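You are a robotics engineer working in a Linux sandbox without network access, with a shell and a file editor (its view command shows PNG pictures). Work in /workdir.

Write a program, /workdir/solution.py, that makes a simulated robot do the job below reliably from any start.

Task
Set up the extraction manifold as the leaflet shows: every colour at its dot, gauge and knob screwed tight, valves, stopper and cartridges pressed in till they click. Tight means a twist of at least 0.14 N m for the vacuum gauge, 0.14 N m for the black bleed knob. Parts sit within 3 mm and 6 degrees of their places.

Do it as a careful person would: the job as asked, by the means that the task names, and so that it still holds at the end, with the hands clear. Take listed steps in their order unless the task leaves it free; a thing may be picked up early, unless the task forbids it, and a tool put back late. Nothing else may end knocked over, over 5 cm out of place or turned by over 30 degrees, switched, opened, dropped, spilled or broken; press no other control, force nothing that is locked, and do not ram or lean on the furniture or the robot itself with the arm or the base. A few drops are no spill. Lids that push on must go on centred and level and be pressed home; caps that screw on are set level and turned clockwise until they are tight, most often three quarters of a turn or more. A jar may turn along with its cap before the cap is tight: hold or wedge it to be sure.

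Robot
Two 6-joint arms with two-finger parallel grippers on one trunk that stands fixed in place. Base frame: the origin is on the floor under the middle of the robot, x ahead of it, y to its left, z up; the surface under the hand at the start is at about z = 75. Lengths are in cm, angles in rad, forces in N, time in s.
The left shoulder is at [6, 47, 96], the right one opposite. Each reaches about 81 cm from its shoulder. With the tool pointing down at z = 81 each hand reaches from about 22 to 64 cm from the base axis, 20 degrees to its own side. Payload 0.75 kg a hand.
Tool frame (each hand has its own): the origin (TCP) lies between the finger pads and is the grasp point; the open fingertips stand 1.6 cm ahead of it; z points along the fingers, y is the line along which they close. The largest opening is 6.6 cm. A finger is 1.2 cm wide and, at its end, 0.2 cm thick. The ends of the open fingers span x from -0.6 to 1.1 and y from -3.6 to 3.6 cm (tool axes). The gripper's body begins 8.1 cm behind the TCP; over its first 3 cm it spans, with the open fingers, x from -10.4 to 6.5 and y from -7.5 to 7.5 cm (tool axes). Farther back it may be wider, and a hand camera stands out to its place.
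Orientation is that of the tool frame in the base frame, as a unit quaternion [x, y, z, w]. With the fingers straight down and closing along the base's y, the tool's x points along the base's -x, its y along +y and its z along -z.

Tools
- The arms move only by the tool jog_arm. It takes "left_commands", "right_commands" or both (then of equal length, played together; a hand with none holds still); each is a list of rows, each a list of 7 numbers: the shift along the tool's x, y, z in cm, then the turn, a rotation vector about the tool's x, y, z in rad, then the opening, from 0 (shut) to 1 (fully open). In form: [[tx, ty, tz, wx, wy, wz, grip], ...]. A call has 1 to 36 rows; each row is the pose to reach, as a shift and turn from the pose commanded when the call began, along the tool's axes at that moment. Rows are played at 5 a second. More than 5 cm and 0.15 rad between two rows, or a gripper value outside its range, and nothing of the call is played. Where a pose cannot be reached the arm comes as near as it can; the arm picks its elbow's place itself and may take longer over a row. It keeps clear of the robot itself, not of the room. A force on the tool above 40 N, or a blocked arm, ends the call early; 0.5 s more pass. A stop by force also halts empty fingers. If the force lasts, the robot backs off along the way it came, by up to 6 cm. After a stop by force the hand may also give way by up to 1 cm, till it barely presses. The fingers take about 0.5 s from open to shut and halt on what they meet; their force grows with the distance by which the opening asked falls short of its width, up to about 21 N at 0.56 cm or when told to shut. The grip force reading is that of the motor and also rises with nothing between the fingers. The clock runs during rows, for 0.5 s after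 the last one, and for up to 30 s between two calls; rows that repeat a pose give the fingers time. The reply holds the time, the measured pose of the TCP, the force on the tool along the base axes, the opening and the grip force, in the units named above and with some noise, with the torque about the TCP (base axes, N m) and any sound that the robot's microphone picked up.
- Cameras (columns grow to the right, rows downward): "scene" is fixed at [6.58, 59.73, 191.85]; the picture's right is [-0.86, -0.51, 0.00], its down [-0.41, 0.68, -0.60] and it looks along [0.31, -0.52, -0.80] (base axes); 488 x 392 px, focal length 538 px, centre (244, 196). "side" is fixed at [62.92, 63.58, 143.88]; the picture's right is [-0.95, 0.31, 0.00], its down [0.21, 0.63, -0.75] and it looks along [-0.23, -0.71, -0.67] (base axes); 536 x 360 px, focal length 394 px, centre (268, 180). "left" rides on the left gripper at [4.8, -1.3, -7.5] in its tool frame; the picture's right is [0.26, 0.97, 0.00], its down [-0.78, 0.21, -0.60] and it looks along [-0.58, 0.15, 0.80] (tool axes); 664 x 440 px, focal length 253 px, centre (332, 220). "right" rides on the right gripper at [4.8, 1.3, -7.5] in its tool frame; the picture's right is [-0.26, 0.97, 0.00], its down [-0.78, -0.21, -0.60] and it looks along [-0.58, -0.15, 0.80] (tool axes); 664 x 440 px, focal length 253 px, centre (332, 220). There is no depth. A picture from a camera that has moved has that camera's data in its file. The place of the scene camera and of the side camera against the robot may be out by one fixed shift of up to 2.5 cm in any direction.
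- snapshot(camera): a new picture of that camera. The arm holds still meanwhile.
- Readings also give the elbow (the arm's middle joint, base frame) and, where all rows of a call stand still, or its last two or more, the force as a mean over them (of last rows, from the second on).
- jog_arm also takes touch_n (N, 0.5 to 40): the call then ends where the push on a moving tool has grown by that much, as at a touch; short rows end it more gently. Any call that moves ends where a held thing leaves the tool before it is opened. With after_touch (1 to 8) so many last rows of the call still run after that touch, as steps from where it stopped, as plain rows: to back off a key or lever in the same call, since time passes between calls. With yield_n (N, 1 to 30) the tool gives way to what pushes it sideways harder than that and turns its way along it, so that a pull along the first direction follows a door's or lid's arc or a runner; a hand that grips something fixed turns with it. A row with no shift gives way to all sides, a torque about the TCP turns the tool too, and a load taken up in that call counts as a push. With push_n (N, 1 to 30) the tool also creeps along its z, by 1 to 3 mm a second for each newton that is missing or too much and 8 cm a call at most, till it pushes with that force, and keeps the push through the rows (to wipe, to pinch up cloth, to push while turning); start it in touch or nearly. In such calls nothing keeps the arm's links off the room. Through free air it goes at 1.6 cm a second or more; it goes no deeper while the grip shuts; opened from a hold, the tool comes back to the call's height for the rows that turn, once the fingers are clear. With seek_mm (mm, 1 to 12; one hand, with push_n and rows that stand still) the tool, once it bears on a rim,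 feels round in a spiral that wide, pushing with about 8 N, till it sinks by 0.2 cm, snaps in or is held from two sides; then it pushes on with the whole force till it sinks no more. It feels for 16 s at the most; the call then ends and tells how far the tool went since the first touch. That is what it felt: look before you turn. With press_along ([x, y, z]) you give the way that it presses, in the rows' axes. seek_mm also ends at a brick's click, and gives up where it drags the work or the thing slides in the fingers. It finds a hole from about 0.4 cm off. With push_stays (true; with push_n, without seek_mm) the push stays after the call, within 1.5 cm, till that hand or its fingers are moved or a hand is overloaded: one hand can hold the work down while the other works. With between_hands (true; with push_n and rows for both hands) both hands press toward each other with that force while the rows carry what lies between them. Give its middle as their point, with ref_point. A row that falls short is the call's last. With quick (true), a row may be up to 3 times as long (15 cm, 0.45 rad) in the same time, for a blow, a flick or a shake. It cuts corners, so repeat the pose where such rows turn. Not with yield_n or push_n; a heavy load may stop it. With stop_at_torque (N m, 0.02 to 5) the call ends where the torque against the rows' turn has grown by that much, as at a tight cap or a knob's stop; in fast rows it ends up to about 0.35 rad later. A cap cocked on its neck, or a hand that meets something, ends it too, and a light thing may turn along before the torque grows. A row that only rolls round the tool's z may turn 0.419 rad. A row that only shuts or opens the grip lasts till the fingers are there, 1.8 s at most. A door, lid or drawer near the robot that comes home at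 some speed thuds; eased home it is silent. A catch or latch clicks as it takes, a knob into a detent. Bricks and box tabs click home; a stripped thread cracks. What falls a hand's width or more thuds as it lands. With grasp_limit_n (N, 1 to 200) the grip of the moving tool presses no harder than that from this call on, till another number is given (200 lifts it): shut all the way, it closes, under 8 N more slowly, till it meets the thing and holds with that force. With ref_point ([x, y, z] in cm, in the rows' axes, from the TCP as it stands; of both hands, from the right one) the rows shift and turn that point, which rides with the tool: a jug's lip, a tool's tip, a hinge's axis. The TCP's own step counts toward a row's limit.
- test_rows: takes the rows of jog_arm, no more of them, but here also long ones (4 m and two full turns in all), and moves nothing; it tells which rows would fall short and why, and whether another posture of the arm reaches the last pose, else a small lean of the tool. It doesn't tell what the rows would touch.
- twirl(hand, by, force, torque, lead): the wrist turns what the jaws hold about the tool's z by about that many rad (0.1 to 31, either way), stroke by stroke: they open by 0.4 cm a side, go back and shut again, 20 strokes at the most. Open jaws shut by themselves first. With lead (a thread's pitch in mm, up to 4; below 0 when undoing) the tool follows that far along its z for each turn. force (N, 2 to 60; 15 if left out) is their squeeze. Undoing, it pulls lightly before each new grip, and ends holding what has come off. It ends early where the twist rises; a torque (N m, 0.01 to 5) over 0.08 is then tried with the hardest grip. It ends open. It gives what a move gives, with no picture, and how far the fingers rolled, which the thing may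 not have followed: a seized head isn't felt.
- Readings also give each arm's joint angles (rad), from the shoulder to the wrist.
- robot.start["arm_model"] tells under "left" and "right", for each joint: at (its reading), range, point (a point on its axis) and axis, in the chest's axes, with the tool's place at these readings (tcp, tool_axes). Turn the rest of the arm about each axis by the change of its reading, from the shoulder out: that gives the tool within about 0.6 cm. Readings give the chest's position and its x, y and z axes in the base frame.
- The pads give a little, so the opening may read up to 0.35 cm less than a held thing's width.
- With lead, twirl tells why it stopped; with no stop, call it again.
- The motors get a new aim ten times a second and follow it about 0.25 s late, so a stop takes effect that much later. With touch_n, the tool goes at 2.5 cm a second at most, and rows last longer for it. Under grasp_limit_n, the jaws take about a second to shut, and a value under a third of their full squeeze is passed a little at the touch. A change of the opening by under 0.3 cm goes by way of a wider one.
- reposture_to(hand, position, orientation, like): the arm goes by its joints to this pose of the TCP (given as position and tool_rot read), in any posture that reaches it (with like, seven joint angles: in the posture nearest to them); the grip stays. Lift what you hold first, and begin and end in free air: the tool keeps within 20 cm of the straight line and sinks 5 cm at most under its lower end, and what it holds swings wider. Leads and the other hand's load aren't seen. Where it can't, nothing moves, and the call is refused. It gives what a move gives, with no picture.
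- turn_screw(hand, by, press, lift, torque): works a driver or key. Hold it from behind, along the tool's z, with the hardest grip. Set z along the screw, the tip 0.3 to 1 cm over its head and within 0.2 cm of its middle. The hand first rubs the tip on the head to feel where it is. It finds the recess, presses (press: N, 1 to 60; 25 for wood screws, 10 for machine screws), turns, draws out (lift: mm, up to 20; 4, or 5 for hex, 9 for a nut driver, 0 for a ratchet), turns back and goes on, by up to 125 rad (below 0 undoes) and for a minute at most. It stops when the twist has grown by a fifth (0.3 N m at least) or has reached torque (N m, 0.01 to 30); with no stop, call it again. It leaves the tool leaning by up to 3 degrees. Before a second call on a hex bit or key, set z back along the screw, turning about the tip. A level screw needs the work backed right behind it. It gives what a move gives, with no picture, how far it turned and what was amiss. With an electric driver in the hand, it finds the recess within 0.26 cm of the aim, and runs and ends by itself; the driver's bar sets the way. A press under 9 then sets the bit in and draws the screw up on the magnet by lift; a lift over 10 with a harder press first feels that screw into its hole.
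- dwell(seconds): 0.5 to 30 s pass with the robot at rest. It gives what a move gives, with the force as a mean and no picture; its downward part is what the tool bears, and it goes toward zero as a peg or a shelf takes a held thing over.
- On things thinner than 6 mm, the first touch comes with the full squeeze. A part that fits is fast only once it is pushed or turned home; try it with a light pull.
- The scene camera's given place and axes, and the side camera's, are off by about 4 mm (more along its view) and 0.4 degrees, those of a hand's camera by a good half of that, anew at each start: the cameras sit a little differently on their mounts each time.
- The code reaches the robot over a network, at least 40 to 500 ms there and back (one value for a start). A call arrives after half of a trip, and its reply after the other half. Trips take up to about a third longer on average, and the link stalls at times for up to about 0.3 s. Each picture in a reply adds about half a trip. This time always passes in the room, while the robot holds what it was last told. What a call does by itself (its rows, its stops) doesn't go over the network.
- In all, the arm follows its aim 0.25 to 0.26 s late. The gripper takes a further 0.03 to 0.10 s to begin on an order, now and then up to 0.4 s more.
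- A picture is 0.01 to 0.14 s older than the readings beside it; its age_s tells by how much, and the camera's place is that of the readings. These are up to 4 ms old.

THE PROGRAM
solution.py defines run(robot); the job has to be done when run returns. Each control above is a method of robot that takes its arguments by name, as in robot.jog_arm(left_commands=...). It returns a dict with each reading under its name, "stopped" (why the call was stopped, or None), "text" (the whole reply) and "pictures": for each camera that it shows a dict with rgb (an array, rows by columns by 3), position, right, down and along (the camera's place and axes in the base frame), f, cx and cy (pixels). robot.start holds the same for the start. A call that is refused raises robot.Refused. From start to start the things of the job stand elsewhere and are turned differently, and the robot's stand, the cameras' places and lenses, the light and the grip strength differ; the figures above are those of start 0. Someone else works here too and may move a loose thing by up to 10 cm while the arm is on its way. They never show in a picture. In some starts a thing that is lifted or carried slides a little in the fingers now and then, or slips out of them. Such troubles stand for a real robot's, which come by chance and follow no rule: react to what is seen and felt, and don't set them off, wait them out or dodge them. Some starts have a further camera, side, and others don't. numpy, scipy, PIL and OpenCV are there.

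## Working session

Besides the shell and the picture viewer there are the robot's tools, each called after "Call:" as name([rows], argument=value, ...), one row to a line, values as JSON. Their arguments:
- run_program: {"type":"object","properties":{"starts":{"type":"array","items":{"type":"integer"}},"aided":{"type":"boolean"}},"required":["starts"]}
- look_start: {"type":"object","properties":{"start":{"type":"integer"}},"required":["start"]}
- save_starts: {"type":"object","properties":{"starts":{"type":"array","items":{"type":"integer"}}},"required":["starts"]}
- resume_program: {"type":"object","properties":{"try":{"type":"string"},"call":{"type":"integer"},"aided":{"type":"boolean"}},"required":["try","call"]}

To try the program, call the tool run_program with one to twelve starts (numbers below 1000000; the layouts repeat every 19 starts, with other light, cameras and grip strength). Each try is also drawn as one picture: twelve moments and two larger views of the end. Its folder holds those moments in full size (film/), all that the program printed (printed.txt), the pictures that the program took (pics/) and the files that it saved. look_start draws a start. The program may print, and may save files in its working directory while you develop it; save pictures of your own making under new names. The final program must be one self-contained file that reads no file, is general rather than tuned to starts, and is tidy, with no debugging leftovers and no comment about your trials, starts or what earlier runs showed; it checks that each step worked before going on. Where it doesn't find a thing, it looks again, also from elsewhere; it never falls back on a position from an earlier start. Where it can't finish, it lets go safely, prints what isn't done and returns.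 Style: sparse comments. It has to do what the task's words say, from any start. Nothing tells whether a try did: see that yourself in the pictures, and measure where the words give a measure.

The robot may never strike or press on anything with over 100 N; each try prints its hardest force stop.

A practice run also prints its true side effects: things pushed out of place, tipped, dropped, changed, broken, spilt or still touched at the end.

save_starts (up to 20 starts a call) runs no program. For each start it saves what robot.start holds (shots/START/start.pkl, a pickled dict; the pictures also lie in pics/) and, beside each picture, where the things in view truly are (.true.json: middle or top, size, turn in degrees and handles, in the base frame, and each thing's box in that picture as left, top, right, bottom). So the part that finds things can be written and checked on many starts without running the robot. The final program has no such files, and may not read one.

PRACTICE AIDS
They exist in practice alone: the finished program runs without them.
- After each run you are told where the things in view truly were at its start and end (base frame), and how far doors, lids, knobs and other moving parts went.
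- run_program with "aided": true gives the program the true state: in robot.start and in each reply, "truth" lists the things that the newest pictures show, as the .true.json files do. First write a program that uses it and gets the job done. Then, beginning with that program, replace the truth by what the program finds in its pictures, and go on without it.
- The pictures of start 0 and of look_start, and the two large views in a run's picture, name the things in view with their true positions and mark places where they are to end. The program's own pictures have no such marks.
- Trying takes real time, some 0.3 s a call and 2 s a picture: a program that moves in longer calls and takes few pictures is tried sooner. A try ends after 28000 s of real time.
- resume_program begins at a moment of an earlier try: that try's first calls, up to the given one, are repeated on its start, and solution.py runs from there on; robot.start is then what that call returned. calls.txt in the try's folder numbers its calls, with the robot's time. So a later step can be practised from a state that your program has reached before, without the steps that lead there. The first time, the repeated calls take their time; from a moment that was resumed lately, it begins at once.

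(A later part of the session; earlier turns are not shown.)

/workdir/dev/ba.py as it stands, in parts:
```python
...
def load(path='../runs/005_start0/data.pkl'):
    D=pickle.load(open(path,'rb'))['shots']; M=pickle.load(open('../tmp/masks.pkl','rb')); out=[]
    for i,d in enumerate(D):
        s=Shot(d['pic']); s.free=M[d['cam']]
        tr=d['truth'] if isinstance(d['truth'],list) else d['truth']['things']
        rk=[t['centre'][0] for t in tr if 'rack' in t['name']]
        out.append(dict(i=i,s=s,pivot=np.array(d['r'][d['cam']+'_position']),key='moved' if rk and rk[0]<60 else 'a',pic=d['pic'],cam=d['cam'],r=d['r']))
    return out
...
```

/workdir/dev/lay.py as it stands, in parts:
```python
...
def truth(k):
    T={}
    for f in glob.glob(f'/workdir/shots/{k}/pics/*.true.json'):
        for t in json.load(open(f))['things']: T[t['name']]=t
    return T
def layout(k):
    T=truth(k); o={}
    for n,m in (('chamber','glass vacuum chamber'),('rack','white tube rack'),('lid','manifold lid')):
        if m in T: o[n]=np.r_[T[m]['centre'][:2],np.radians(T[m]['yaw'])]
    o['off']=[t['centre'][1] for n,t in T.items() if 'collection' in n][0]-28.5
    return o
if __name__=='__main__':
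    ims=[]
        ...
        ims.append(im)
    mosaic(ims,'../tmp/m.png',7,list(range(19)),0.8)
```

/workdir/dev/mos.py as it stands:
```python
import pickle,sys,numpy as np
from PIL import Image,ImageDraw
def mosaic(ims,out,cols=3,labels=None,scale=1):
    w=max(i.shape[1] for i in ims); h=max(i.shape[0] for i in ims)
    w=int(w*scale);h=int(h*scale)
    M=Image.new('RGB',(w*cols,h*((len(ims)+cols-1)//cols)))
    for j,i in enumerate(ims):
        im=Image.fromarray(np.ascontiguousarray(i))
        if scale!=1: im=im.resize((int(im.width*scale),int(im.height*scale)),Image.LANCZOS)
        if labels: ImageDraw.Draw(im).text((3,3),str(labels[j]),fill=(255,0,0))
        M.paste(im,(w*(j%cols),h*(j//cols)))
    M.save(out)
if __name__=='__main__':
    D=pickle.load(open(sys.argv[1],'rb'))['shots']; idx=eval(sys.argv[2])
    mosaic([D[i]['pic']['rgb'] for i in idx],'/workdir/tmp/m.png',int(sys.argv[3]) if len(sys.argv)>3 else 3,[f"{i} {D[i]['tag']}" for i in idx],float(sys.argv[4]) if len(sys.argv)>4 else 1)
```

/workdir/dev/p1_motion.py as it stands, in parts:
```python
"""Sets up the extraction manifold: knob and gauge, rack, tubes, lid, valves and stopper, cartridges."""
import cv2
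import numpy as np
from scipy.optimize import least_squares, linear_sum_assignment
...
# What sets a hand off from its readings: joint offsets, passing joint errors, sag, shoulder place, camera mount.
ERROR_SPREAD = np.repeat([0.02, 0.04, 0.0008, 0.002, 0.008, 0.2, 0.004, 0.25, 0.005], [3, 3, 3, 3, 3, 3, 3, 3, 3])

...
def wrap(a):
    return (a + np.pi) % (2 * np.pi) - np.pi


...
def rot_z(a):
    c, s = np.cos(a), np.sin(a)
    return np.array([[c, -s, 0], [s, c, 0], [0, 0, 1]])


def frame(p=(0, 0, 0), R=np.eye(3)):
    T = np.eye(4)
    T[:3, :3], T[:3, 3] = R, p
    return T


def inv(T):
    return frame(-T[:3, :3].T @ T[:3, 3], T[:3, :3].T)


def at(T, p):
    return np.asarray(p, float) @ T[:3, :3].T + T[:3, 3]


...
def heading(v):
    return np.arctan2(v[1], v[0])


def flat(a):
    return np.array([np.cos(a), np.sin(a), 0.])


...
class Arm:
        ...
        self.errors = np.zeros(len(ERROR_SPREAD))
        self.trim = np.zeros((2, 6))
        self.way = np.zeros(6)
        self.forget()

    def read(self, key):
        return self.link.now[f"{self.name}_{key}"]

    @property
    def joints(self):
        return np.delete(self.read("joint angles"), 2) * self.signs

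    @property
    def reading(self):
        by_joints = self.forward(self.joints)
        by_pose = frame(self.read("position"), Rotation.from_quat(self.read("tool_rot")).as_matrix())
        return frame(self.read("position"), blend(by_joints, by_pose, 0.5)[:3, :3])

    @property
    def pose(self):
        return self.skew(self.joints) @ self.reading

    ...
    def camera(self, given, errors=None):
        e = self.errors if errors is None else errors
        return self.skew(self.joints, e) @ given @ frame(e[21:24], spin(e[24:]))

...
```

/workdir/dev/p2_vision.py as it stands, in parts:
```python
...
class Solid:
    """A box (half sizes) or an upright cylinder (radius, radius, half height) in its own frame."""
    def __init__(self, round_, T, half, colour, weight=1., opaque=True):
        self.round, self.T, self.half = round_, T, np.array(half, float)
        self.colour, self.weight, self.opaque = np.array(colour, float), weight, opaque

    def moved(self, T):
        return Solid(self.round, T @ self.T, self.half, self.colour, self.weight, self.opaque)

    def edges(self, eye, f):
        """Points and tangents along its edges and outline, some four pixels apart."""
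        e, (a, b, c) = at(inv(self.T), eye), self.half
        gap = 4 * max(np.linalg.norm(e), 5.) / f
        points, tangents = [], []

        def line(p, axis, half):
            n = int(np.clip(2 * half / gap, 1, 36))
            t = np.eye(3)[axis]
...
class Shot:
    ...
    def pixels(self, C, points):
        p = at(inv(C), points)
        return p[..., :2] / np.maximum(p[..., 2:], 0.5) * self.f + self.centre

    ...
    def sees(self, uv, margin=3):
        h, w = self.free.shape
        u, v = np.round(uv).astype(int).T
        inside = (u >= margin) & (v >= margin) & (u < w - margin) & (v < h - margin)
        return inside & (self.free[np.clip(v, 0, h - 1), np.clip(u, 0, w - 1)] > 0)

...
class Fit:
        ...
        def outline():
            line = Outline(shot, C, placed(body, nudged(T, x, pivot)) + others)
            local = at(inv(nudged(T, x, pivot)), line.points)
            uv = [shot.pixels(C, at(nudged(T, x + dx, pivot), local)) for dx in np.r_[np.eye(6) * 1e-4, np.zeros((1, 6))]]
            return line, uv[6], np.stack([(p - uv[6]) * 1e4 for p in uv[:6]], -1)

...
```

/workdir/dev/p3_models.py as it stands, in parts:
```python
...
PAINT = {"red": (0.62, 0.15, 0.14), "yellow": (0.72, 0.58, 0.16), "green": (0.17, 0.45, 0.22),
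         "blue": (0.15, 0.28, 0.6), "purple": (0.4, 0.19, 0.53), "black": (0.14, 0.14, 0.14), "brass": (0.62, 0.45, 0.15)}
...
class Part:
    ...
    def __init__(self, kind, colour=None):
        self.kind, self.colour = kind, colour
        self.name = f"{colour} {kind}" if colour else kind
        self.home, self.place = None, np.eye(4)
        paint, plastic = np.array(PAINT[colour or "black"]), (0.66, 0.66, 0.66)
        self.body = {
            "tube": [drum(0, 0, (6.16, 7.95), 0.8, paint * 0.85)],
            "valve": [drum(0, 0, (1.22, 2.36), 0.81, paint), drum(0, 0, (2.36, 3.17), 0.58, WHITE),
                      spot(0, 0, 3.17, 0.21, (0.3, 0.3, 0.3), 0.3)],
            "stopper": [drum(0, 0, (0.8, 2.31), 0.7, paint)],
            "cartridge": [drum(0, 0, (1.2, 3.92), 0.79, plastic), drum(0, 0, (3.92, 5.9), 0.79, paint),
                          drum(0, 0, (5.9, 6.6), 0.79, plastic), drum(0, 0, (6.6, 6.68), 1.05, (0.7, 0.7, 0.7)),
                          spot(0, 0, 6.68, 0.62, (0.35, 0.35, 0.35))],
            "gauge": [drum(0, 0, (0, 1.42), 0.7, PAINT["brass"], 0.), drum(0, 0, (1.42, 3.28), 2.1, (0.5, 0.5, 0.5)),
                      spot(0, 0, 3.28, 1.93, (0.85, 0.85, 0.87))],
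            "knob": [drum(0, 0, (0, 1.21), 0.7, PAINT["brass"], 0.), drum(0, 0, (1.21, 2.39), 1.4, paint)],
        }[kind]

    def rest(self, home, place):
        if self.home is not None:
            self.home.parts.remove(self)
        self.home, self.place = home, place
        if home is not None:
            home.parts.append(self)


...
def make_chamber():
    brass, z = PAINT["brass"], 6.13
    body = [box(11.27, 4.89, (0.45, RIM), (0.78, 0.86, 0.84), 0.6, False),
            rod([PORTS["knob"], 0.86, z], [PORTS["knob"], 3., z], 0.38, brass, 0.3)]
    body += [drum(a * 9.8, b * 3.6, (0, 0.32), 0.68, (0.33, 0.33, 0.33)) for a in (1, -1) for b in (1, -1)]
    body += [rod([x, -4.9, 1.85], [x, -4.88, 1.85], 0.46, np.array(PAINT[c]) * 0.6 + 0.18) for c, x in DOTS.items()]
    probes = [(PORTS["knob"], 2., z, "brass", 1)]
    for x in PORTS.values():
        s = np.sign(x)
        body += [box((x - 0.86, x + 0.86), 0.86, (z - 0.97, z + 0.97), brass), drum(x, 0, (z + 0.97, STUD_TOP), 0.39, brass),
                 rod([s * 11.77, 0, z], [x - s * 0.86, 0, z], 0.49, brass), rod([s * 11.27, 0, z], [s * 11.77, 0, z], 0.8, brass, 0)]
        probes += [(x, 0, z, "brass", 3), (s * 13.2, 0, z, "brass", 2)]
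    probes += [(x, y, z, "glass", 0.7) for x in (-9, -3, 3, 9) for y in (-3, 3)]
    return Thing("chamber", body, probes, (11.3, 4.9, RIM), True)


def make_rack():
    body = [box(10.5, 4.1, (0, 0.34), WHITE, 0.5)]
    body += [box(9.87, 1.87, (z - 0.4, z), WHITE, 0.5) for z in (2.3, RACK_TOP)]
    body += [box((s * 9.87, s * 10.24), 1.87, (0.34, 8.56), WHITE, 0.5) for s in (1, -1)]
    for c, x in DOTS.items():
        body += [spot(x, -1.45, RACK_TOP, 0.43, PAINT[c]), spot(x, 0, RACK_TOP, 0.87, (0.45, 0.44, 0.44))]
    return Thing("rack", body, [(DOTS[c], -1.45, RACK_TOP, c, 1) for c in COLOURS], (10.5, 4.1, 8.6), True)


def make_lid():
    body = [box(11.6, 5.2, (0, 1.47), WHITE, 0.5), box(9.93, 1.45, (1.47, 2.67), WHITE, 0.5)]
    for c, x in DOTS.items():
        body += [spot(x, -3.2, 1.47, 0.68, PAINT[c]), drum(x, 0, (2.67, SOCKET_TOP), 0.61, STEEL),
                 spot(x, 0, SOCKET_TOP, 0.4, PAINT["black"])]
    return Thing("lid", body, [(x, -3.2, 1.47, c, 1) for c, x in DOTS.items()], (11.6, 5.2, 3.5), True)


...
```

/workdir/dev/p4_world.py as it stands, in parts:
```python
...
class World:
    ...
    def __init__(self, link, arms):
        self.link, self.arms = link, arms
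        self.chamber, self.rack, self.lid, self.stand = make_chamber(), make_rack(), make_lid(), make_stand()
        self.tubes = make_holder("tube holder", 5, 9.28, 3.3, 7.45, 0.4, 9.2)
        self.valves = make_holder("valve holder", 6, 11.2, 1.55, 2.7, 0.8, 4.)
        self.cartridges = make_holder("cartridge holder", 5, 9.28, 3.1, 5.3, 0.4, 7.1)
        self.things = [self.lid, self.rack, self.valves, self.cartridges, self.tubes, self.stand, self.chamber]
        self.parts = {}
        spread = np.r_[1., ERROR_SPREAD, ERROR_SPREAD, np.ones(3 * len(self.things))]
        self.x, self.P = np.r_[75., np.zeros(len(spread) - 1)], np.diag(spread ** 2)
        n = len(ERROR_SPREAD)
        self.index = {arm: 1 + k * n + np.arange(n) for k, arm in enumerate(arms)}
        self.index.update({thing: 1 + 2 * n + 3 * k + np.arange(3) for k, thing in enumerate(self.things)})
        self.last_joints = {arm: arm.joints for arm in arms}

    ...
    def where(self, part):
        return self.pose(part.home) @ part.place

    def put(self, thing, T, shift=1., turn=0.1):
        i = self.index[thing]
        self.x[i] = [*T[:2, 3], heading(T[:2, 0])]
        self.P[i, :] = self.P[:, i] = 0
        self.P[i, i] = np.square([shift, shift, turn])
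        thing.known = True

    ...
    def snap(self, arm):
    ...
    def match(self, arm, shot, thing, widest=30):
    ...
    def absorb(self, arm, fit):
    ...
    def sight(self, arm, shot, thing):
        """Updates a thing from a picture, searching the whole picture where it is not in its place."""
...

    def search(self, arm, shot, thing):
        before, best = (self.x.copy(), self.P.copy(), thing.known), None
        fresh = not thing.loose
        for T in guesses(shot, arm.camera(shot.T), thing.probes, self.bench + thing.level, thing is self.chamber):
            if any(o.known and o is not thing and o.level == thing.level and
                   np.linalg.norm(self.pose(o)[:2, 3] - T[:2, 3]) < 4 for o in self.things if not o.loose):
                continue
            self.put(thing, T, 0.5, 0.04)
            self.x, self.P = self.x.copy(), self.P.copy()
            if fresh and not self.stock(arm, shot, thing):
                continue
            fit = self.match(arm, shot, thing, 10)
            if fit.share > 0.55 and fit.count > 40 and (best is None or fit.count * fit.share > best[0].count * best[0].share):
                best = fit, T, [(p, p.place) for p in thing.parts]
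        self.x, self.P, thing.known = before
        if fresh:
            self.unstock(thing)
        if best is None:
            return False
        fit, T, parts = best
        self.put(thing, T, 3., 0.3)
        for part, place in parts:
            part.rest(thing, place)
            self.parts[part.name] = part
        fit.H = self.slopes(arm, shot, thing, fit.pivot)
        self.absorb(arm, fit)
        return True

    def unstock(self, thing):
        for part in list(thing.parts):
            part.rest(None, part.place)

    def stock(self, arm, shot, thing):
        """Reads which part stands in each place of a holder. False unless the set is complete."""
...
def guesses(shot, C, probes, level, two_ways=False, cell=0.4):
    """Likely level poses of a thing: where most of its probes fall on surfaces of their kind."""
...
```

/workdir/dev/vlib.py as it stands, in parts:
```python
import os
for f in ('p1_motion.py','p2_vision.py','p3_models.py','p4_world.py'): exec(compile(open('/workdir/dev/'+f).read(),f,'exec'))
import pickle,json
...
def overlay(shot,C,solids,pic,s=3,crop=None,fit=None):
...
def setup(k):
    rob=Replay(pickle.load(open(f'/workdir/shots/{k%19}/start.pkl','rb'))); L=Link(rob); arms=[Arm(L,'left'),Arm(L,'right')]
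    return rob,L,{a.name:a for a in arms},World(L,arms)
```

View /workdir/tmp/m.png

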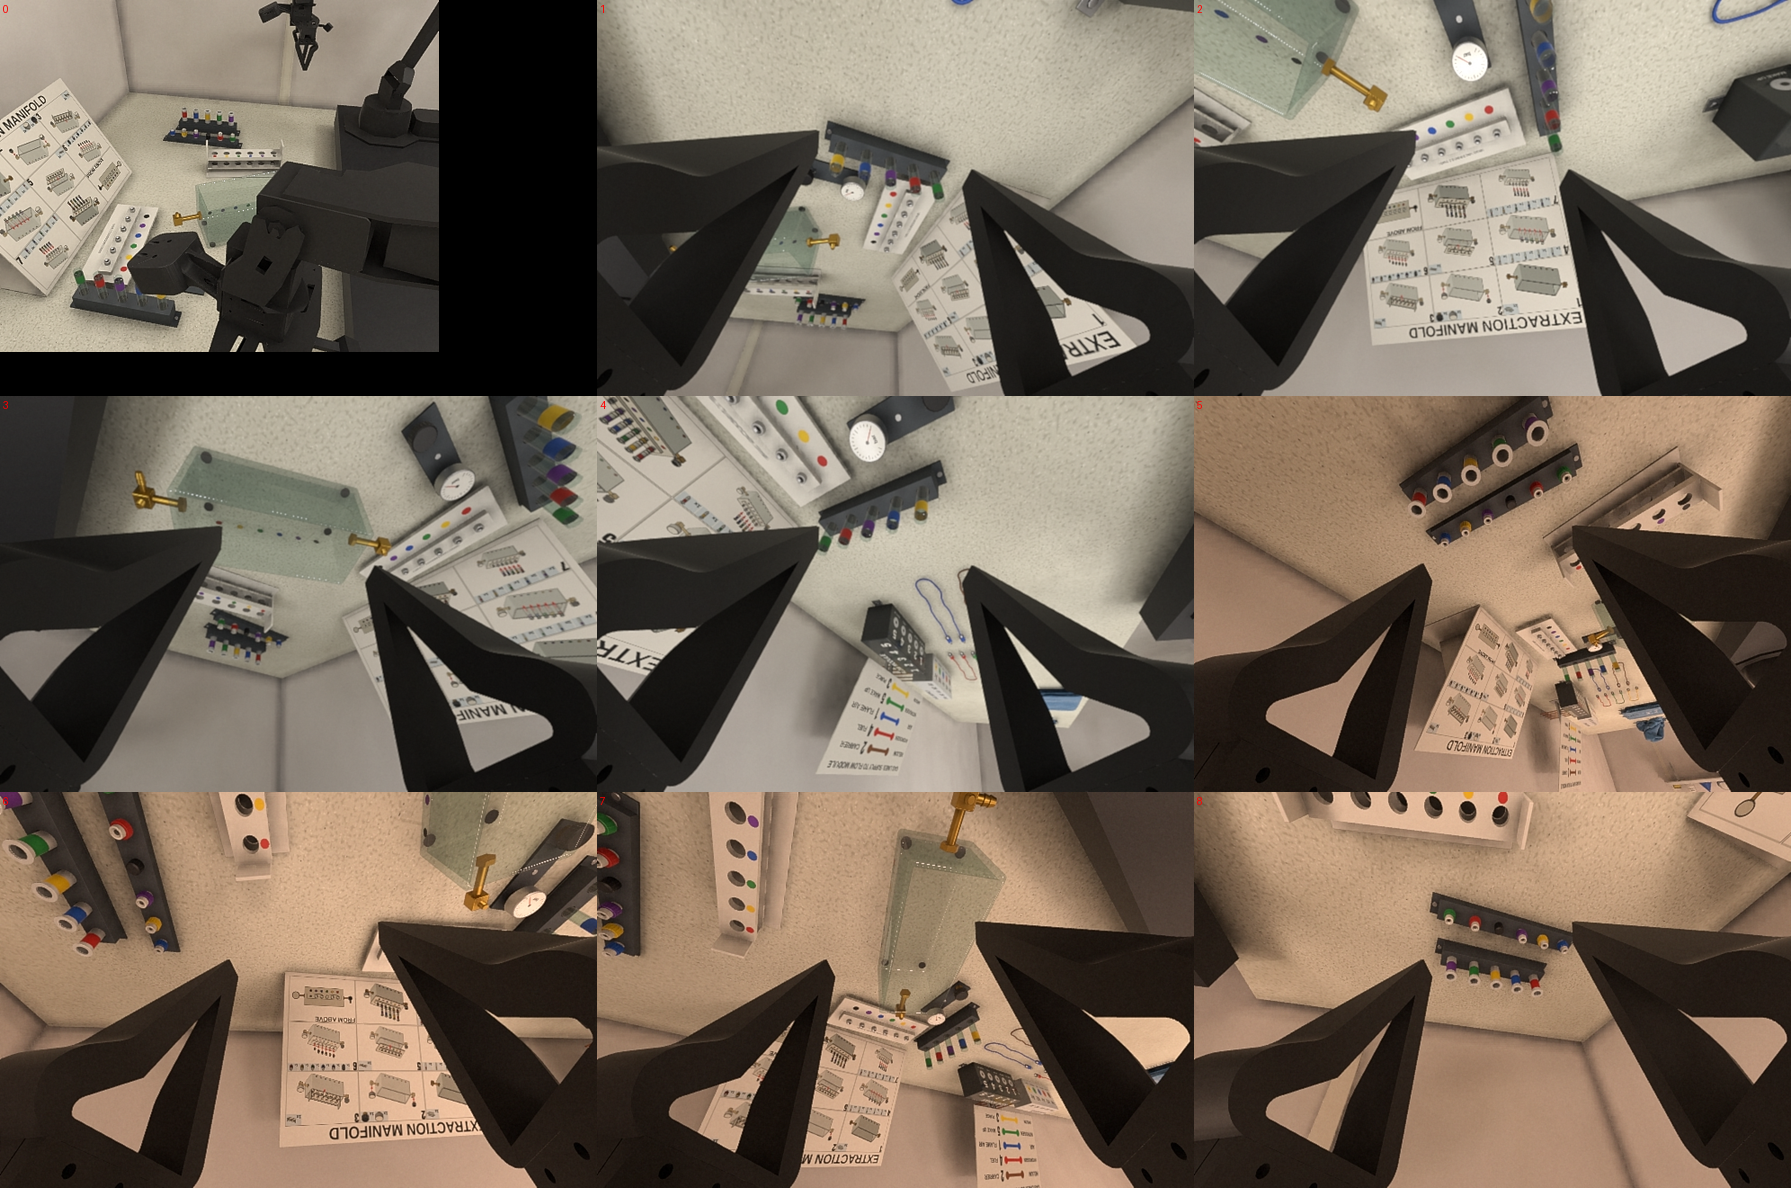

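```bash
cd /workdir/dev; cat > t2.py <<'EOF'
from vlib import *
from lay import layout
import sys
from multiprocessing import Pool
def truths(k):
    o=layout(k%19); f=o['off']
    return {'chamber':o['chamber']-np.r_[0.4*flat(o['chamber'][2])[:2],0],'rack':o.get('rack'),'lid':o.get('lid'),'tube holder':[57,28.5+f,0],'valve holder':[57.5,-33+f,0],'cartridge holder':[57.5,-40.5+f,0],'stand':[49.5,20.5+f,0]}
def one(k):
    D=pickle.load(open(f'../runs/008_start{k}/data.pkl','rb'))['shots']; tr=truths(k); out=[]
    for i in range(1,9):
        rob,L,A,W=setup(k)
        d=D[i]; L.now=d['r']; rob.pic=d['pic']; a=A[d['cam']]
        s=W.snap(a)
        for th in W.things:
            for T in guesses(s,a.camera(s.T),th.probes,75,th is W.chamber):
                W.put(th,T,.5,.04); ok=th.loose or W.stock(a,s,th); f=W.match(a,s,th,10); th.known=False
                t=tr[th.name]; dy=wrap(heading(T[:2,0])-t[2]); dy=min(abs(dy),abs(wrap(dy+np.pi))) if th.slots is not None and len(th.slots) else abs(dy)
                out.append((k,i,th.name,np.linalg.norm(T[:2,3]-t[:2])<2.8 and dy<0.25,ok,f.share,f.count,f.expected))
    return out
if __name__=='__main__':
    R=sum(Pool(2).map(one,[20,21,22,23,24,25,26,27,29,32]),[]); pickle.dump(R,open('../tmp/R.pkl','wb'))
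    for n in ['lid','rack','valve holder','cartridge holder','tube holder','stand','chamber']:
        print(n)
        for k in sorted({r[0] for r in R}):
            g=[r for r in R if r[0]==k and r[2]==n]
            best={}
            for r in g:
                if r[3] and (r[1] not in best or r[5]>best[r[1]][5]): best[r[1]]=r
            bad=sorted([r for r in g if not r[3] and r[4] and r[6]>25 and r[5]>0.45],key=lambda r:-r[5])[:3]
            fm=lambda r:f"{r[1]}:{r[5]*100:.0f}/{r[6]:.0f}{'' if r[4] else 'x'}"
            print('  ',k,' '.join(map(fm,best.values())),' BAD',' '.join(map(fm,bad)))
EOF
OMP_NUM_THREADS=1 python3 t2.py
```

```text
lid
   20 1:88/174 2:89/168 3:89/133 7:82/148  BAD 4:88/143
   21 1:78/148 2:90/128 3:91/96 4:80/97 7:75/134  BAD 
   22 1:66/130 2:84/163 3:78/139 4:77/134  BAD 7:85/148
   23 1:71/143 2:86/166 3:80/160 4:78/138 7:84/151  BAD 
   24 7:79/135  BAD 4:83/98 2:74/105
   25 1:81/77 2:87/119 3:85/149 4:90/67  BAD 6:88/131 7:83/151
   26 1:73/132 2:88/136 3:89/99 4:84/114  BAD 
   27 1:68/133 2:82/159 3:81/160 4:75/141  BAD 
   29 2:78/111 4:79/92  BAD 7:81/149 3:66/94
   32 1:85/171 2:86/168 3:86/178 4:84/144  BAD 
rack
   20 3:87/96 6:77/91  BAD 7:49/55
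   21 6:77/102 8:71/74  BAD 
   22 6:94/102  BAD 
   23 6:86/94  BAD 
   24 6:73/113 7:72/94 8:83/86  BAD 
   25 6:92/83  BAD 
   26 6:78/100 7:61/76 8:74/102  BAD 
   27 6:89/90  BAD 
   29 6:85/39 7:92/101  BAD 1:50/56
   32 6:89/112  BAD 
valve holder
   20 3:83/86 5:32/41x 8:95/159x  BAD 
   21 5:90/136 6:82/52x 7:11/3x 8:92/128  BAD 
   22 3:70/70x 6:87/104x 7:57/98x 8:90/137  BAD 
   23 3:72/73x 5:72/50x 6:94/42x 7:89/151 8:93/166  BAD 
   24 5:93/140 6:69/42x 7:93/30x 8:84/120  BAD 
   25 3:74/74x 6:95/44x 7:90/160 8:93/169  BAD 
   26 5:90/137 6:81/53x 8:88/119  BAD 
   27 3:77/78 6:78/31x 7:81/134 8:85/148  BAD 
   29 5:92/137 6:88/62x  BAD 
   32 3:81/80 6:90/37x 7:90/168 8:89/159  BAD 
cartridge holder
   20 3:97/123 6:79/144x 8:66/49x  BAD 8:97/172 8:97/167 5:96/153
   21 5:87/166 6:79/39x 8:85/147  BAD 
   22 3:84/105 6:95/147x 8:97/157  BAD 5:94/166 5:93/163
   23 3:92/111x 5:94/156 6:95/161 7:96/142 8:97/157  BAD 
   24 5:88/176 6:76/38x 8:91/158  BAD 
   25 5:97/167 6:95/155 7:97/36x 8:96/163  BAD 3:92/114 3:92/114
   26 5:82/160 6:80/42x 8:86/148  BAD 
   27 3:86/107 5:79/133 6:87/141 7:95/122 8:79/131  BAD 
   29 5:92/180 6:94/150 8:96/170  BAD 
   32 3:90/109x 5:93/156 6:75/140x 8:93/159  BAD 3:94/119 3:94/119
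tube holder
   20 1:96/112 2:95/92  BAD 4:98/130 4:98/130
   21 1:87/111 2:74/63 3:91/105 4:79/52x 7:91/99  BAD 
   22 1:95/113 2:97/90 4:93/120  BAD 
   23 1:95/112 2:81/50x 4:97/127  BAD 
   24 2:70/36x 4:77/51x 7:89/97  BAD 1:86/106 1:86/106
   25 1:95/113 2:96/92 4:97/125  BAD 
   26 1:85/109 2:71/47 3:89/107 4:80/54x  BAD 7:86/93 7:86/93
   27 1:93/110 2:95/93 4:91/116  BAD 
   29 1:53/64 2:55/65x 4:61/43x  BAD 7:95/105 7:95/105
   32 1:90/107 2:80/50x 4:96/125  BAD 
stand
   20 1:85/54  BAD 7:61/27 1:51/37 8:51/31
   21 3:78/47  BAD 2:62/34 2:52/33 5:52/31
   22 1:86/55  BAD 7:75/31 6:66/34 8:60/32
   23 1:83/54  BAD 8:65/34 8:54/31 8:50/27
   24 7:92/38  BAD 7:90/37 3:83/49 2:60/33
   25 1:88/57  BAD 3:58/26 8:57/32 1:47/31
   26 3:86/52 7:82/33  BAD 2:60/33 2:55/31 2:54/31
   27   BAD 8:48/27 1:45/33
   29 3:53/32  BAD 7:80/35 8:56/35 5:56/30
   32   BAD 8:63/34 8:60/38 8:59/33
chamber
   20 3:78/118 6:44/55 7:94/165  BAD 3:70/100 3:69/99 6:67/51
   21 2:83/68 3:89/109 6:93/57 7:92/111  BAD 1:86/60 1:78/51 1:78/51
   22 1:36/28 3:87/64 7:58/76  BAD 3:77/55 6:74/36 1:64/45
   23 3:80/153 5:37/20 6:93/154 7:90/189  BAD 3:59/84 7:57/100 7:57/100
   24 6:90/69 7:93/163  BAD 7:60/77 6:58/44 7:56/69
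   25 2:39/35 3:79/150 7:89/78  BAD 6:79/43 1:70/34 5:69/25
   26 2:87/57 3:79/127 6:77/60 7:51/74  BAD 6:68/52 2:49/38 3:49/100
   27 2:80/87 3:92/145 6:88/64 7:82/115  BAD 7:72/92 3:61/69 3:57/91
   29 3:86/180 7:83/109  BAD 3:85/177 3:55/101 6:51/39
   32 3:88/71 7:83/61  BAD 3:72/62 3:72/62 8:66/28
```

```bash
cd /workdir/dev; cat > t3.py <<'EOF'
from t2 import *
def one(k):
    D=pickle.load(open(f'../runs/008_start{k}/data.pkl','rb'))['shots']; tr=truths(k); out=''
    for i in (2,3,6,7):
        rob,L,A,W=setup(k)
        d=D[i]; L.now=d['r']; rob.pic=d['pic']; a=A[d['cam']]
        s=W.snap(a); th=W.chamber; o=[]
        for T in guesses(s,a.camera(s.T),th.probes,75,True):
            W.put(th,T,.5,.04); f=W.match(a,s,th,10); th.known=False
            if f.share>0.55:
                t=tr[th.name]; own=f.outline.owner; m=(own==1)|((own>=6)&(own<12))
                ports=s.sees(s.pixels(a.camera(s.T),at(f.T,[[x,0,7] for x in PORTS.values()]))).sum()
                o.append(f"{np.degrees(wrap(heading(f.T[:2,0])-t[2])):.0f}:{f.share*100:.0f}/{f.count:.0f}/p{ports}/d{f.good[m].sum():.0f}of{m.sum()}")
        out+=f'{k} {i} '+' '.join(o)+'\n' if o else ''
    return out
print(''.join(Pool(2).map(one,[20,21,22,23,24,25,26,27,29,32])))
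EOF
OMP_NUM_THREADS=1 python3 t3.py
```

```text
20 3 -2:78/118/p2/d2of15 178:69/99/p2/d1of13 178:70/100/p2/d0of13
20 6 174:67/51/p1/d0of0
20 7 -5:94/165/p1/d71of73 -5:94/164/p1/d71of73
21 2 2:83/68/p1/d11of14
21 3 2:89/109/p1/d22of28
21 6 1:60/38/p1/d11of11 -2:93/57/p1/d8of10
21 7 -1:92/111/p1/d8of14 179:55/99/p1/d0of60
22 3 1:87/64/p1/d3of4 -179:77/55/p1/d1of11
22 6 -5:74/36/p1/d0of0
22 7 1:58/76/p1/d14of30
23 3 -176:59/84/p2/d0of14 4:80/153/p2/d48of55
23 6 4:93/154/p2/d73of73
23 7 4:90/189/p2/d67of71 -176:57/100/p2/d0of39 -176:57/100/p2/d0of39
24 6 -0:85/66/p1/d0of0 -179:55/42/p1/d2of8 -0:90/69/p1/d0of0 -180:58/44/p1/d2of8
24 7 179:60/77/p1/d0of11 -1:64/114/p1/d35of50 -1:91/159/p1/d52of52 180:56/69/p1/d0of12 -1:93/163/p1/d52of52
25 2 172:56/41/p1/d0of12
25 3 -1:79/150/p2/d45of50
25 6 3:79/43/p1/d0of0
25 7 2:85/76/p1/d0of0 2:88/77/p1/d0of0 2:89/78/p1/d0of0
26 2 1:87/57/p1/d13of13 1:87/57/p1/d13of13
26 3 0:79/127/p2/d16of35
26 6 -3:77/60/p1/d0of10 178:68/52/p1/d0of0
27 2 1:80/87/p1/d45of50
27 3 -180:61/69/p1/d0of26 4:57/91/p1/d44of60 0:92/145/p0/d60of60 4:56/90/p1/d43of60
27 6 0:82/60/p1/d4of4 -0:88/64/p1/d4of4 -0:88/64/p1/d4of4
27 7 -0:82/115/p1/d13of16 180:72/92/p1/d0of11
29 3 4:85/177/p2/d58of60 3:86/180/p2/d56of60
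29 7 4:83/109/p2/d6of10
32 3 2:87/70/p1/d12of13 2:88/71/p1/d13of13 -178:72/62/p1/d0of4 -178:72/62/p1/d0of4
32 7 2:62/53/p1/d13of13 -2:83/61/p1/d12of13
```

```bash
cd /workdir/dev; python3 - <<'EOF'
s=open('p4_world.py').read()
a=s.index('    def search(self'); b=s.index('    def unstock')
s=s[:a]+'''    def search(self, arm, shot, thing):
        before, best = (self.x.copy(), self.P.copy(), thing.known), None
        for T in guesses(shot, arm.camera(shot.T), thing.probes, self.bench + thing.level, thing is self.chamber):
            if any(o.known and not o.loose and o is not thing and (np.abs(at(inv(self.pose(o)), T[:3, 3])[:2]) <
                                                                   np.add(o.size[:2], 1)).all() for o in self.things):
                continue
            self.put(thing, T, 0.6, 0.04)
            if not thing.loose and not self.stock(arm, shot, thing):
                continue
            fit = self.match(arm, shot, thing, 12)
            if fit.share < 0.68 or fit.count < (40 if thing is self.stand else 65):
                continue
            marks = fit.good[np.array([s.mark for s in thing.solids])[fit.outline.owner]]
            if marks.sum() > max(8, 0.45 * len(marks)) and (best is None or fit.count * fit.share > best[0]):
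                best = fit.count * fit.share, fit, T, [(p, p.place) for p in thing.parts]
        self.x, self.P, thing.known = before
        if not thing.loose:
            self.unstock(thing)
        if best is None:
            return False
        _, fit, T, parts = best
        self.put(thing, T, 3., 0.3)
        for part, place in parts:
            part.rest(thing, place)
            self.parts[part.name] = part
        self.absorb(arm, fit)
        return True

'''+s[b:]
open('p4_world.py','w').write(s)
s=open('p2_vision.py').read()
s=s.replace('''        self.colour, self.weight, self.opaque = np.array(colour, float), weight, opaque

    def moved(self, T):
        return Solid(self.round, T @ self.T, self.half, self.colour, self.weight, self.opaque)
''','''        self.colour, self.weight, self.opaque = np.array(colour, float), weight, opaque
        self.mark = False

    def moved(self, T):
        out = copy.copy(self)
        out.T = T @ self.T
        return out

    def telling(self):
        """Flags a solid by which its thing is told from others, and one end from the other."""
        self.mark = True
        return self
''')
open('p2_vision.py','w').write(s)
s=open('p1_motion.py').read()
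s=s.replace("import cv2\n","import copy\n\nimport cv2\n")
open('p1_motion.py','w').write(s)
s=open('p3_models.py').read()
s=s.replace("0.8, paint * 0.85)]","0.8, paint * 0.85).telling()]").replace("(1.22, 2.36), 0.81, paint)","(1.22, 2.36), 0.81, paint).telling()").replace("(3.92, 5.9), 0.79, paint)","(3.92, 5.9), 0.79, paint).telling()")
s=s.replace("(0.85, 0.85, 0.87))]","(0.85, 0.85, 0.87)).telling()]").replace("0.38, brass, 0.3)]","0.38, brass, 0.3).telling()]").replace("* 0.6 + 0.18) for","* 0.6 + 0.18).telling() for")
s=s.replace("0.43, PAINT[c]),","0.43, PAINT[c]).telling(),").replace("0.68, PAINT[c]),","0.68, PAINT[c]).telling(),")
s=s.replace('''    def rest(self, home, place):''','''    @property
    def solids(self):
        return self.body

    def rest(self, home, place):''')
open('p3_models.py','w').write(s)
EOF
cat > t4.py <<'EOF'
from t2 import *
def survey(k):
    D=pickle.load(open(f'../runs/008_start{k}/data.pkl','rb'))['shots']; rob,L,A,W=setup(k); o=''
    for i in range(1,9):
        d=D[i]; L.now=d['r']; rob.pic=d['pic']; a=A[d['cam']]
        s=W.snap(a); o+=f' {i}:'
        for th in W.things:
            kn=th.known
            if W.sight(a,s,th): o+=th.name[0].lower() if kn else th.name[0].upper()
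    return D,rob,L,A,W,o
def one(k):
    D,rob,L,A,W,o=survey(k); tr=truths(k)
    o=f'{k} {o} bench {W.bench:.2f}\n    '
    for th in W.things:
        e=W.x[W.index[th]]-tr[th.name]; e[2]=np.degrees(wrap(e[2]) if th.loose or th is W.stand else wrap(2*e[2])/2)
        o+=f'{th.name[:3]} {e.round(1) if th.known else None} '
    o+='\n    '+' '.join(''.join(p.name[0] for p in sorted(th.parts,key=lambda p:W.where(p)[0,3])) for th in (W.tubes,W.valves,W.cartridges))+f' {np.degrees(A["left"].errors[:6]).round(1)} {np.degrees(A["right"].errors[:6]).round(1)}'
    return o
if __name__=='__main__': print('\n'.join(Pool(2).map(one,[20,21,22,23,24,25,26,27,29,32])))
EOF
time OMP_NUM_THREADS=1 python3 t4.py
```

```text
20  1:LTS 2:lts 3:lRVCtsC 4: 5:lrvctsc 6:rc 7:lrvctsc 8:vc bench 74.76
    lid [-0.2  0.7  0.8] rac [-1.2  0.5 -0.1] val [0.2 0.4 0.5] car [0.3 0.3 0.5] tub [-0.4  0.6  0.5] sta [-0.4  0.5  0.5] cha [-0.1  0.4  0.3] 
    ybprg grspyb pgybr [-0.1 -0.3  0.2  1.7  1.5 -1.9] [ 2.5  0.6 -0.7 -5.2 -0.2 -1.8]
21  1:LT 2:lt 3:ltSC 4:lt 5:lVCtsc 6:vcsc 7:lvtsc 8:vc bench 74.73
    lid [-0.3  0.1  0.4] rac None val [-0.3 -0.2 -0.1] car [-0.2 -0.3 -0.1] tub [-0.2  0.1  0. ] sta [-0.2  0.1  0. ] cha [-0.2 -0.1 -0.3] 
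    ybprg grspyb pgybr [ 0.6 -0.1  0.2 -1.7  0.5  2.7] [-0.9  0.1 -0.2  2.1  0.9 -2.4]
22  1:T 2:Lt 3:lC 4:lt 5:lct 6:Rc 7:lVctC 8:rvc bench 74.94
    lid [-0.5  0.1 -0.2] rac [-1.   0.  -0.5] val [-0.6  0.1 -0.2] car [-0.6  0.1 -0.2] tub [-0.4  0.2 -0.1] sta None cha [-0.5  0.1  0.5] 
    ybprg grspyb pgybr [ 0.2 -0.3  0.3 -0.6  0.3  1.1] [-1.7 -0.1  0.5  4.1  1.7 -5. ]
23  1:LTS 2:lt 3:lCsC 4:lts 5:lct 6:Rcsc 7:lVctsc 8:vc bench 74.84
    lid [ 0.3  0.8 -0.1] rac [-0.4  0.2  0.2] val [0.6 0.5 0.6] car [0.7 0.5 0.6] tub [0.1 0.8 0.5] sta [0.2 0.7 0.5] cha [0.5 0.5 0.9] 
    ybprg grspyb pgybr [0.1 0.3 0.  1.7 0.5 2.8] [ 0.1 -0.1 -0.2  1.1 -1.3  2.7]
24  1:T 2:LtC 3:ltc 4:lt 5:lVCtc 6:Rvcc 7:lrvtc 8:rvc bench 74.41
    lid [0.1 0.2 1. ] rac [-0.7  0.   1.5] val [ 0.  -0.5  0.2] car [ 0.1 -0.6  0.2] tub [-0.2  0.1  0.6] sta None cha [-0.1 -0.3  0.9] 
    ybprg grspyb pgybr [ 2.8 -0.4  0.3 -7.6  1.1  1.1] [ 0.4  1.5 -0.5 -1.   0.5 -0.7]
25  1:LTS 2:ltC 3:lCsc 4:lts 5:lctsc 6:lcsc 7:lVctsc 8:vc bench 74.77
    lid [ 0.6  0.2 -0.4] rac None val [0.7 0.2 0.2] car [0.7 0.2 0.2] tub [0.5 0.3 0.2] sta [0.5 0.3 0.1] cha [0.6 0.1 0.2] 
    ybprg grspyb pgybr [ 0.2 -0.1  0.2  0.  -1.4 -1.4] [-0.6  0.3 -0.1  2.3 -2.   0.7]
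26  1:LT 2:lt 3:ltC 4:lt 5:lVCtc 6:vcc 7:lvtc 8:vc bench 74.95
    lid [-0.2 -0.7 -1. ] rac None val [-0.6 -0.7 -0.6] car [-0.7 -0.8 -0.6] tub [ 0.  -0.6 -0.5] sta None cha [-0.3 -0.5 -0.3] 
    ybprg grspyb pgybr [ 0.  -0.  -0.2 -1.8 -1.   0.8] [-1.2  0.1 -0.   1.5  2.3 -3.5]
27  1:T 2:Lt 3:lVCC 4:lt 5:lvct 6:Rvcc 7:lvctc 8:vc bench 74.50
    lid [-0.1 -0.  -0.5] rac [-1.  -0.7 -0.2] val [-0.3 -0.3 -0.1] car [-0.3 -0.4 -0.1] tub [-0.2  0.  -0. ] sta None cha [-0.3 -0.3 -0.2] 
    ybprg grspyb pgybr [-0.2  0.1  0.1  0.2  0.7  0.6] [-0.6 -0.2  0.4  0.9  0.7 -0.8]
29  1: 2:L 3:lTC 4:lt 5:lVCt 6:vcc 7:lvtc 8:vc bench 75.25
    lid [ 0.1 -0.1 -0.5] rac None val [-0.1 -0.1 -0.2] car [-0.1 -0.1 -0.2] tub [ 0.2  0.1 -0.2] sta None cha [ 0.  -0.  -0.6] 
    ybprg grspyb pgybr [-1.9  0.3 -0.2  5.7 -1.2  1.3] [-0.5  0.6 -0.1  1.   0.6  4.2]
32  1:LT 2:lt 3:lVCC 4:lt 5:lvctc 6:Rvc 7:lvctc 8:vcc bench 75.03
    lid [ 0.5  0.5 -0. ] rac [ 0.3 -0.   0.2] val [0.7 0.3 0.4] car [0.7 0.3 0.4] tub [0.3 0.5 0.4] sta None cha [ 0.6  0.1 -0.1] 
    ybprg grspyb pgybr [ 0.4 -0.2 -0.1 -0.3 -0.5  2.3] [-0.5  0.  -0.3  1.8 -1.4 -1.5]
real	0m35.864s
user	1m1.005s
sys	0m0.292s
```

```bash
cd /workdir/dev; sed -i 's/ERROR_SPREAD = np.repeat(\[0.02, 0.04,/ERROR_SPREAD = np.repeat([0.02, 0.05,/' p1_motion.py; cat > t5.py <<'EOF'
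from t4 import *
ims=[];lab=[]
for k,i in ((20,6),(22,6),(21,6),(25,6),(26,8),(29,7)):
    D,rob,L,A,W,o=survey(k); t=truths(k)['rack']
    d=D[i]; L.now=d['r']; rob.pic=d['pic']; a=A[d['cam']]; s=W.snap(a)
    for th in W.things:
        if th is not W.rack and th.known: W.sight(a,s,th)
    W.put(W.rack,frame([*t[:2],0],rot_z(t[2])),0.6,0.03); f=W.match(a,s,W.rack)
    m=f.good[np.array([x.mark for x in W.rack.solids])[f.outline.owner]]
    print(k,f.share,f.count,m.sum(),len(m),f.x,[ (g[:2,3]-t[:2]).round(1) for g in guesses(s,a.camera(s.T),W.rack.probes,W.bench)])
    ims.append(overlay(s,a.camera(s.T),None,d['pic'],3,(600,450),f)); lab.append(k)
mosaic(ims,'../tmp/m.png',3,lab)
EOF
python3 t5.py
```

```text
20 0.7228381565843032 84.98186790947992 36.0 40 [-0.73 -0.62 -0.06 -0.    0.    0.01] [array([-0.8, -0.5])]
22 0.49703568068697496 59.56867106470824 24.0 44 [-1.1  -0.33 -0.04 -0.    0.   -0.  ] [array([-1.1, -0.3])]
21 0.4017732444035541 56.12140674216308 29.964186993801206 48 [-1.04 -0.26 -0.03 -0.    0.    0.01] [array([-1. , -0.3])]
25 0.5357175565113648 48.08916373045811 18.0 31 [-0.08 -0.3  -0.   -0.    0.    0.01] [array([-0.2, -0.5]), array([-13.8,  16.7])]
26 0.3484340732833592 45.00335236043259 23.0 57 [-1.07 -0.61 -0.04 -0.    0.   -0.01] [array([-1.1, -0.7])]
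29 0.38456184939465365 42.50268444526043 20.0 45 [-0.81  0.08 -0.02 -0.    0.    0.  ] [array([-0.7, -0.1])]
```

View /workdir/tmp/m.png

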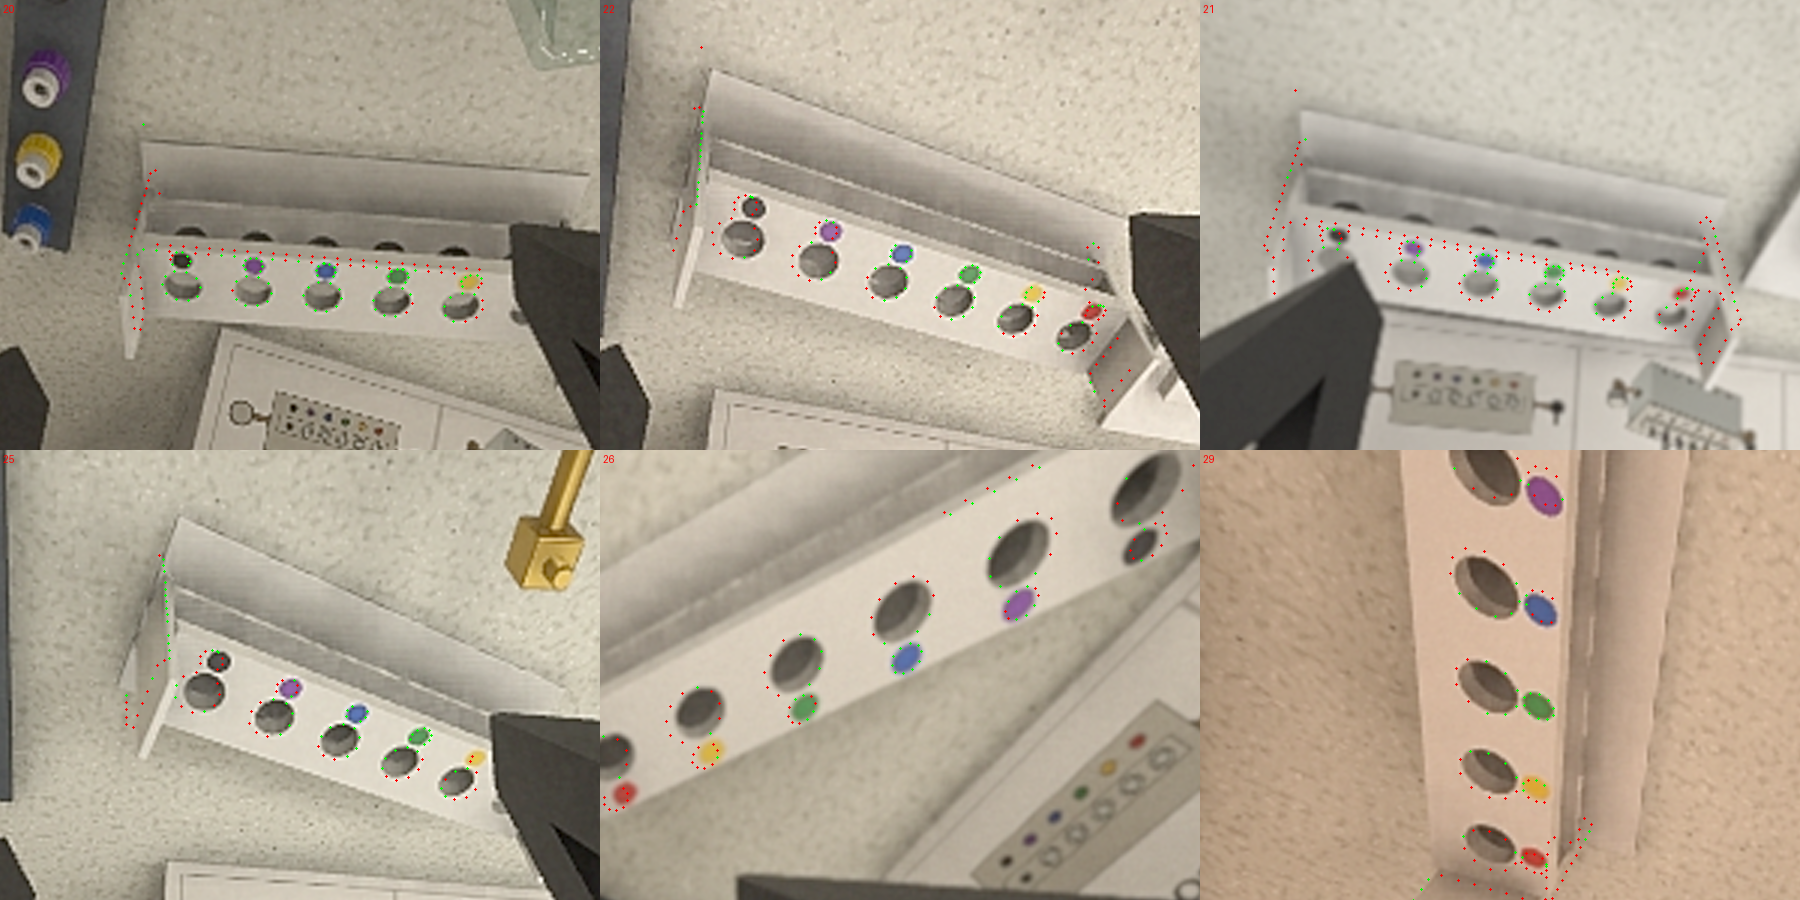

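```bash
cd /workdir/dev; python3 - <<'EOF'
from lay import *
import collections
S=collections.defaultdict(collections.Counter)
for k in range(19):
    for n,t in truth(k).items(): S[' '.join(n.split()[-2:])][tuple(t['size'])+tuple(t['foot_top_z'])]+=1
for n in S: print(n,dict(S[n]))
EOF
cat > t6.py <<'EOF'
from t4 import *
def one(k):
    D,rob,L,A,W,o=survey(k); t=truths(k)['rack']; out=f'{k} '
    lid=W.x[W.index[W.lid]]-truths(k)['lid']
    for i in (3,6,7,8):
        d=D[i]; L.now=d['r']; rob.pic=d['pic']; a=A[d['cam']]; s=W.snap(a)
        for th in W.things:
            if th is not W.rack and th.known: W.sight(a,s,th)
        body=[x for x in make_rack().body if x.round]
        f=Fit(s,a.camera(s.T),body,frame([*t[:2],W.bench-0.8],rot_z(t[2])),np.diag(np.square([.8,.8,1,.002,.002,.02])),np.r_[t[:2],81])
        if f.count>40: out+=f' | {i} {f.share:.2f} top {f.T[2,3]-W.bench+RACK_TOP:.2f} dxy {f.T[:2,3]-t[:2]}'
    return out
print('\n'.join(Pool(2).map(one,[20,21,22,23,24,25,26,27,29,32])))
EOF
OMP_NUM_THREADS=1 python3 t6.py
```

```text
vacuum chamber {(34.0, 9.8, 11.0, 75.0, 86.0): 19}
tube rack {(21.0, 8.2, 8.6, 75.0, 83.6): 19}
manifold lid {(23.2, 10.4, 3.5, 75.0, 78.5): 19}
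collection tube {(1.6, 1.5, 8.8, 75.4, 84.2): 95}
flow valve {(1.6, 1.6, 3.2, 75.8, 79.0): 76}
sorbent cartridge {(2.1, 2.0, 6.8, 75.4, 82.1): 76}
20  | 3 0.96 top 5.70 dxy [-0.21 -0.27] | 6 1.00 top 5.93 dxy [-0.32 -0.43] | 7 0.89 top 5.78 dxy [-0.36 -0.53]
21  | 3 0.96 top 5.32 dxy [-0.19 -0.13] | 6 0.85 top 5.30 dxy [-0.08 -0.07] | 7 0.87 top 5.31 dxy [-0.03 -0.09] | 8 0.97 top 5.38 dxy [-0.16 -0.04]
22  | 3 0.90 top 5.26 dxy [-0.41 -0.06] | 6 1.00 top 5.55 dxy [-0.55  0.08]
23  | 3 0.94 top 5.33 dxy [0.63 0.63] | 6 0.98 top 5.40 dxy [0.53 0.65]
24  | 3 0.95 top 5.42 dxy [-0.28 -0.24] | 6 0.99 top 5.54 dxy [-0.31 -0.33] | 7 0.91 top 5.54 dxy [-0.37 -0.32] | 8 1.00 top 5.57 dxy [-0.35 -0.2 ]
25  | 3 1.00 top 5.52 dxy [0.42 0.4 ] | 6 1.00 top 5.37 dxy [0.63 0.22] | 7 0.96 top 5.40 dxy [0.58 0.21]
26  | 3 0.85 top 5.39 dxy [-0.42 -0.7 ] | 6 0.85 top 5.31 dxy [-0.44 -0.69] | 7 0.79 top 5.37 dxy [-0.45 -0.67] | 8 0.92 top 5.41 dxy [-0.41 -0.67]
27  | 3 0.78 top 5.39 dxy [-0.26 -0.28] | 6 0.84 top 5.40 dxy [-0.15 -0.27]
29  | 3 0.90 top 5.31 dxy [ 0.01 -0.1 ] | 7 1.00 top 5.37 dxy [-0.04 -0.1 ] | 8 0.90 top 5.44 dxy [-0.05 -0.06]
32  | 3 0.98 top 5.33 dxy [0.64 0.3 ] | 6 1.00 top 5.74 dxy [0.56 0.29] | 7 0.94 top 5.38 dxy [0.63 0.34]
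```

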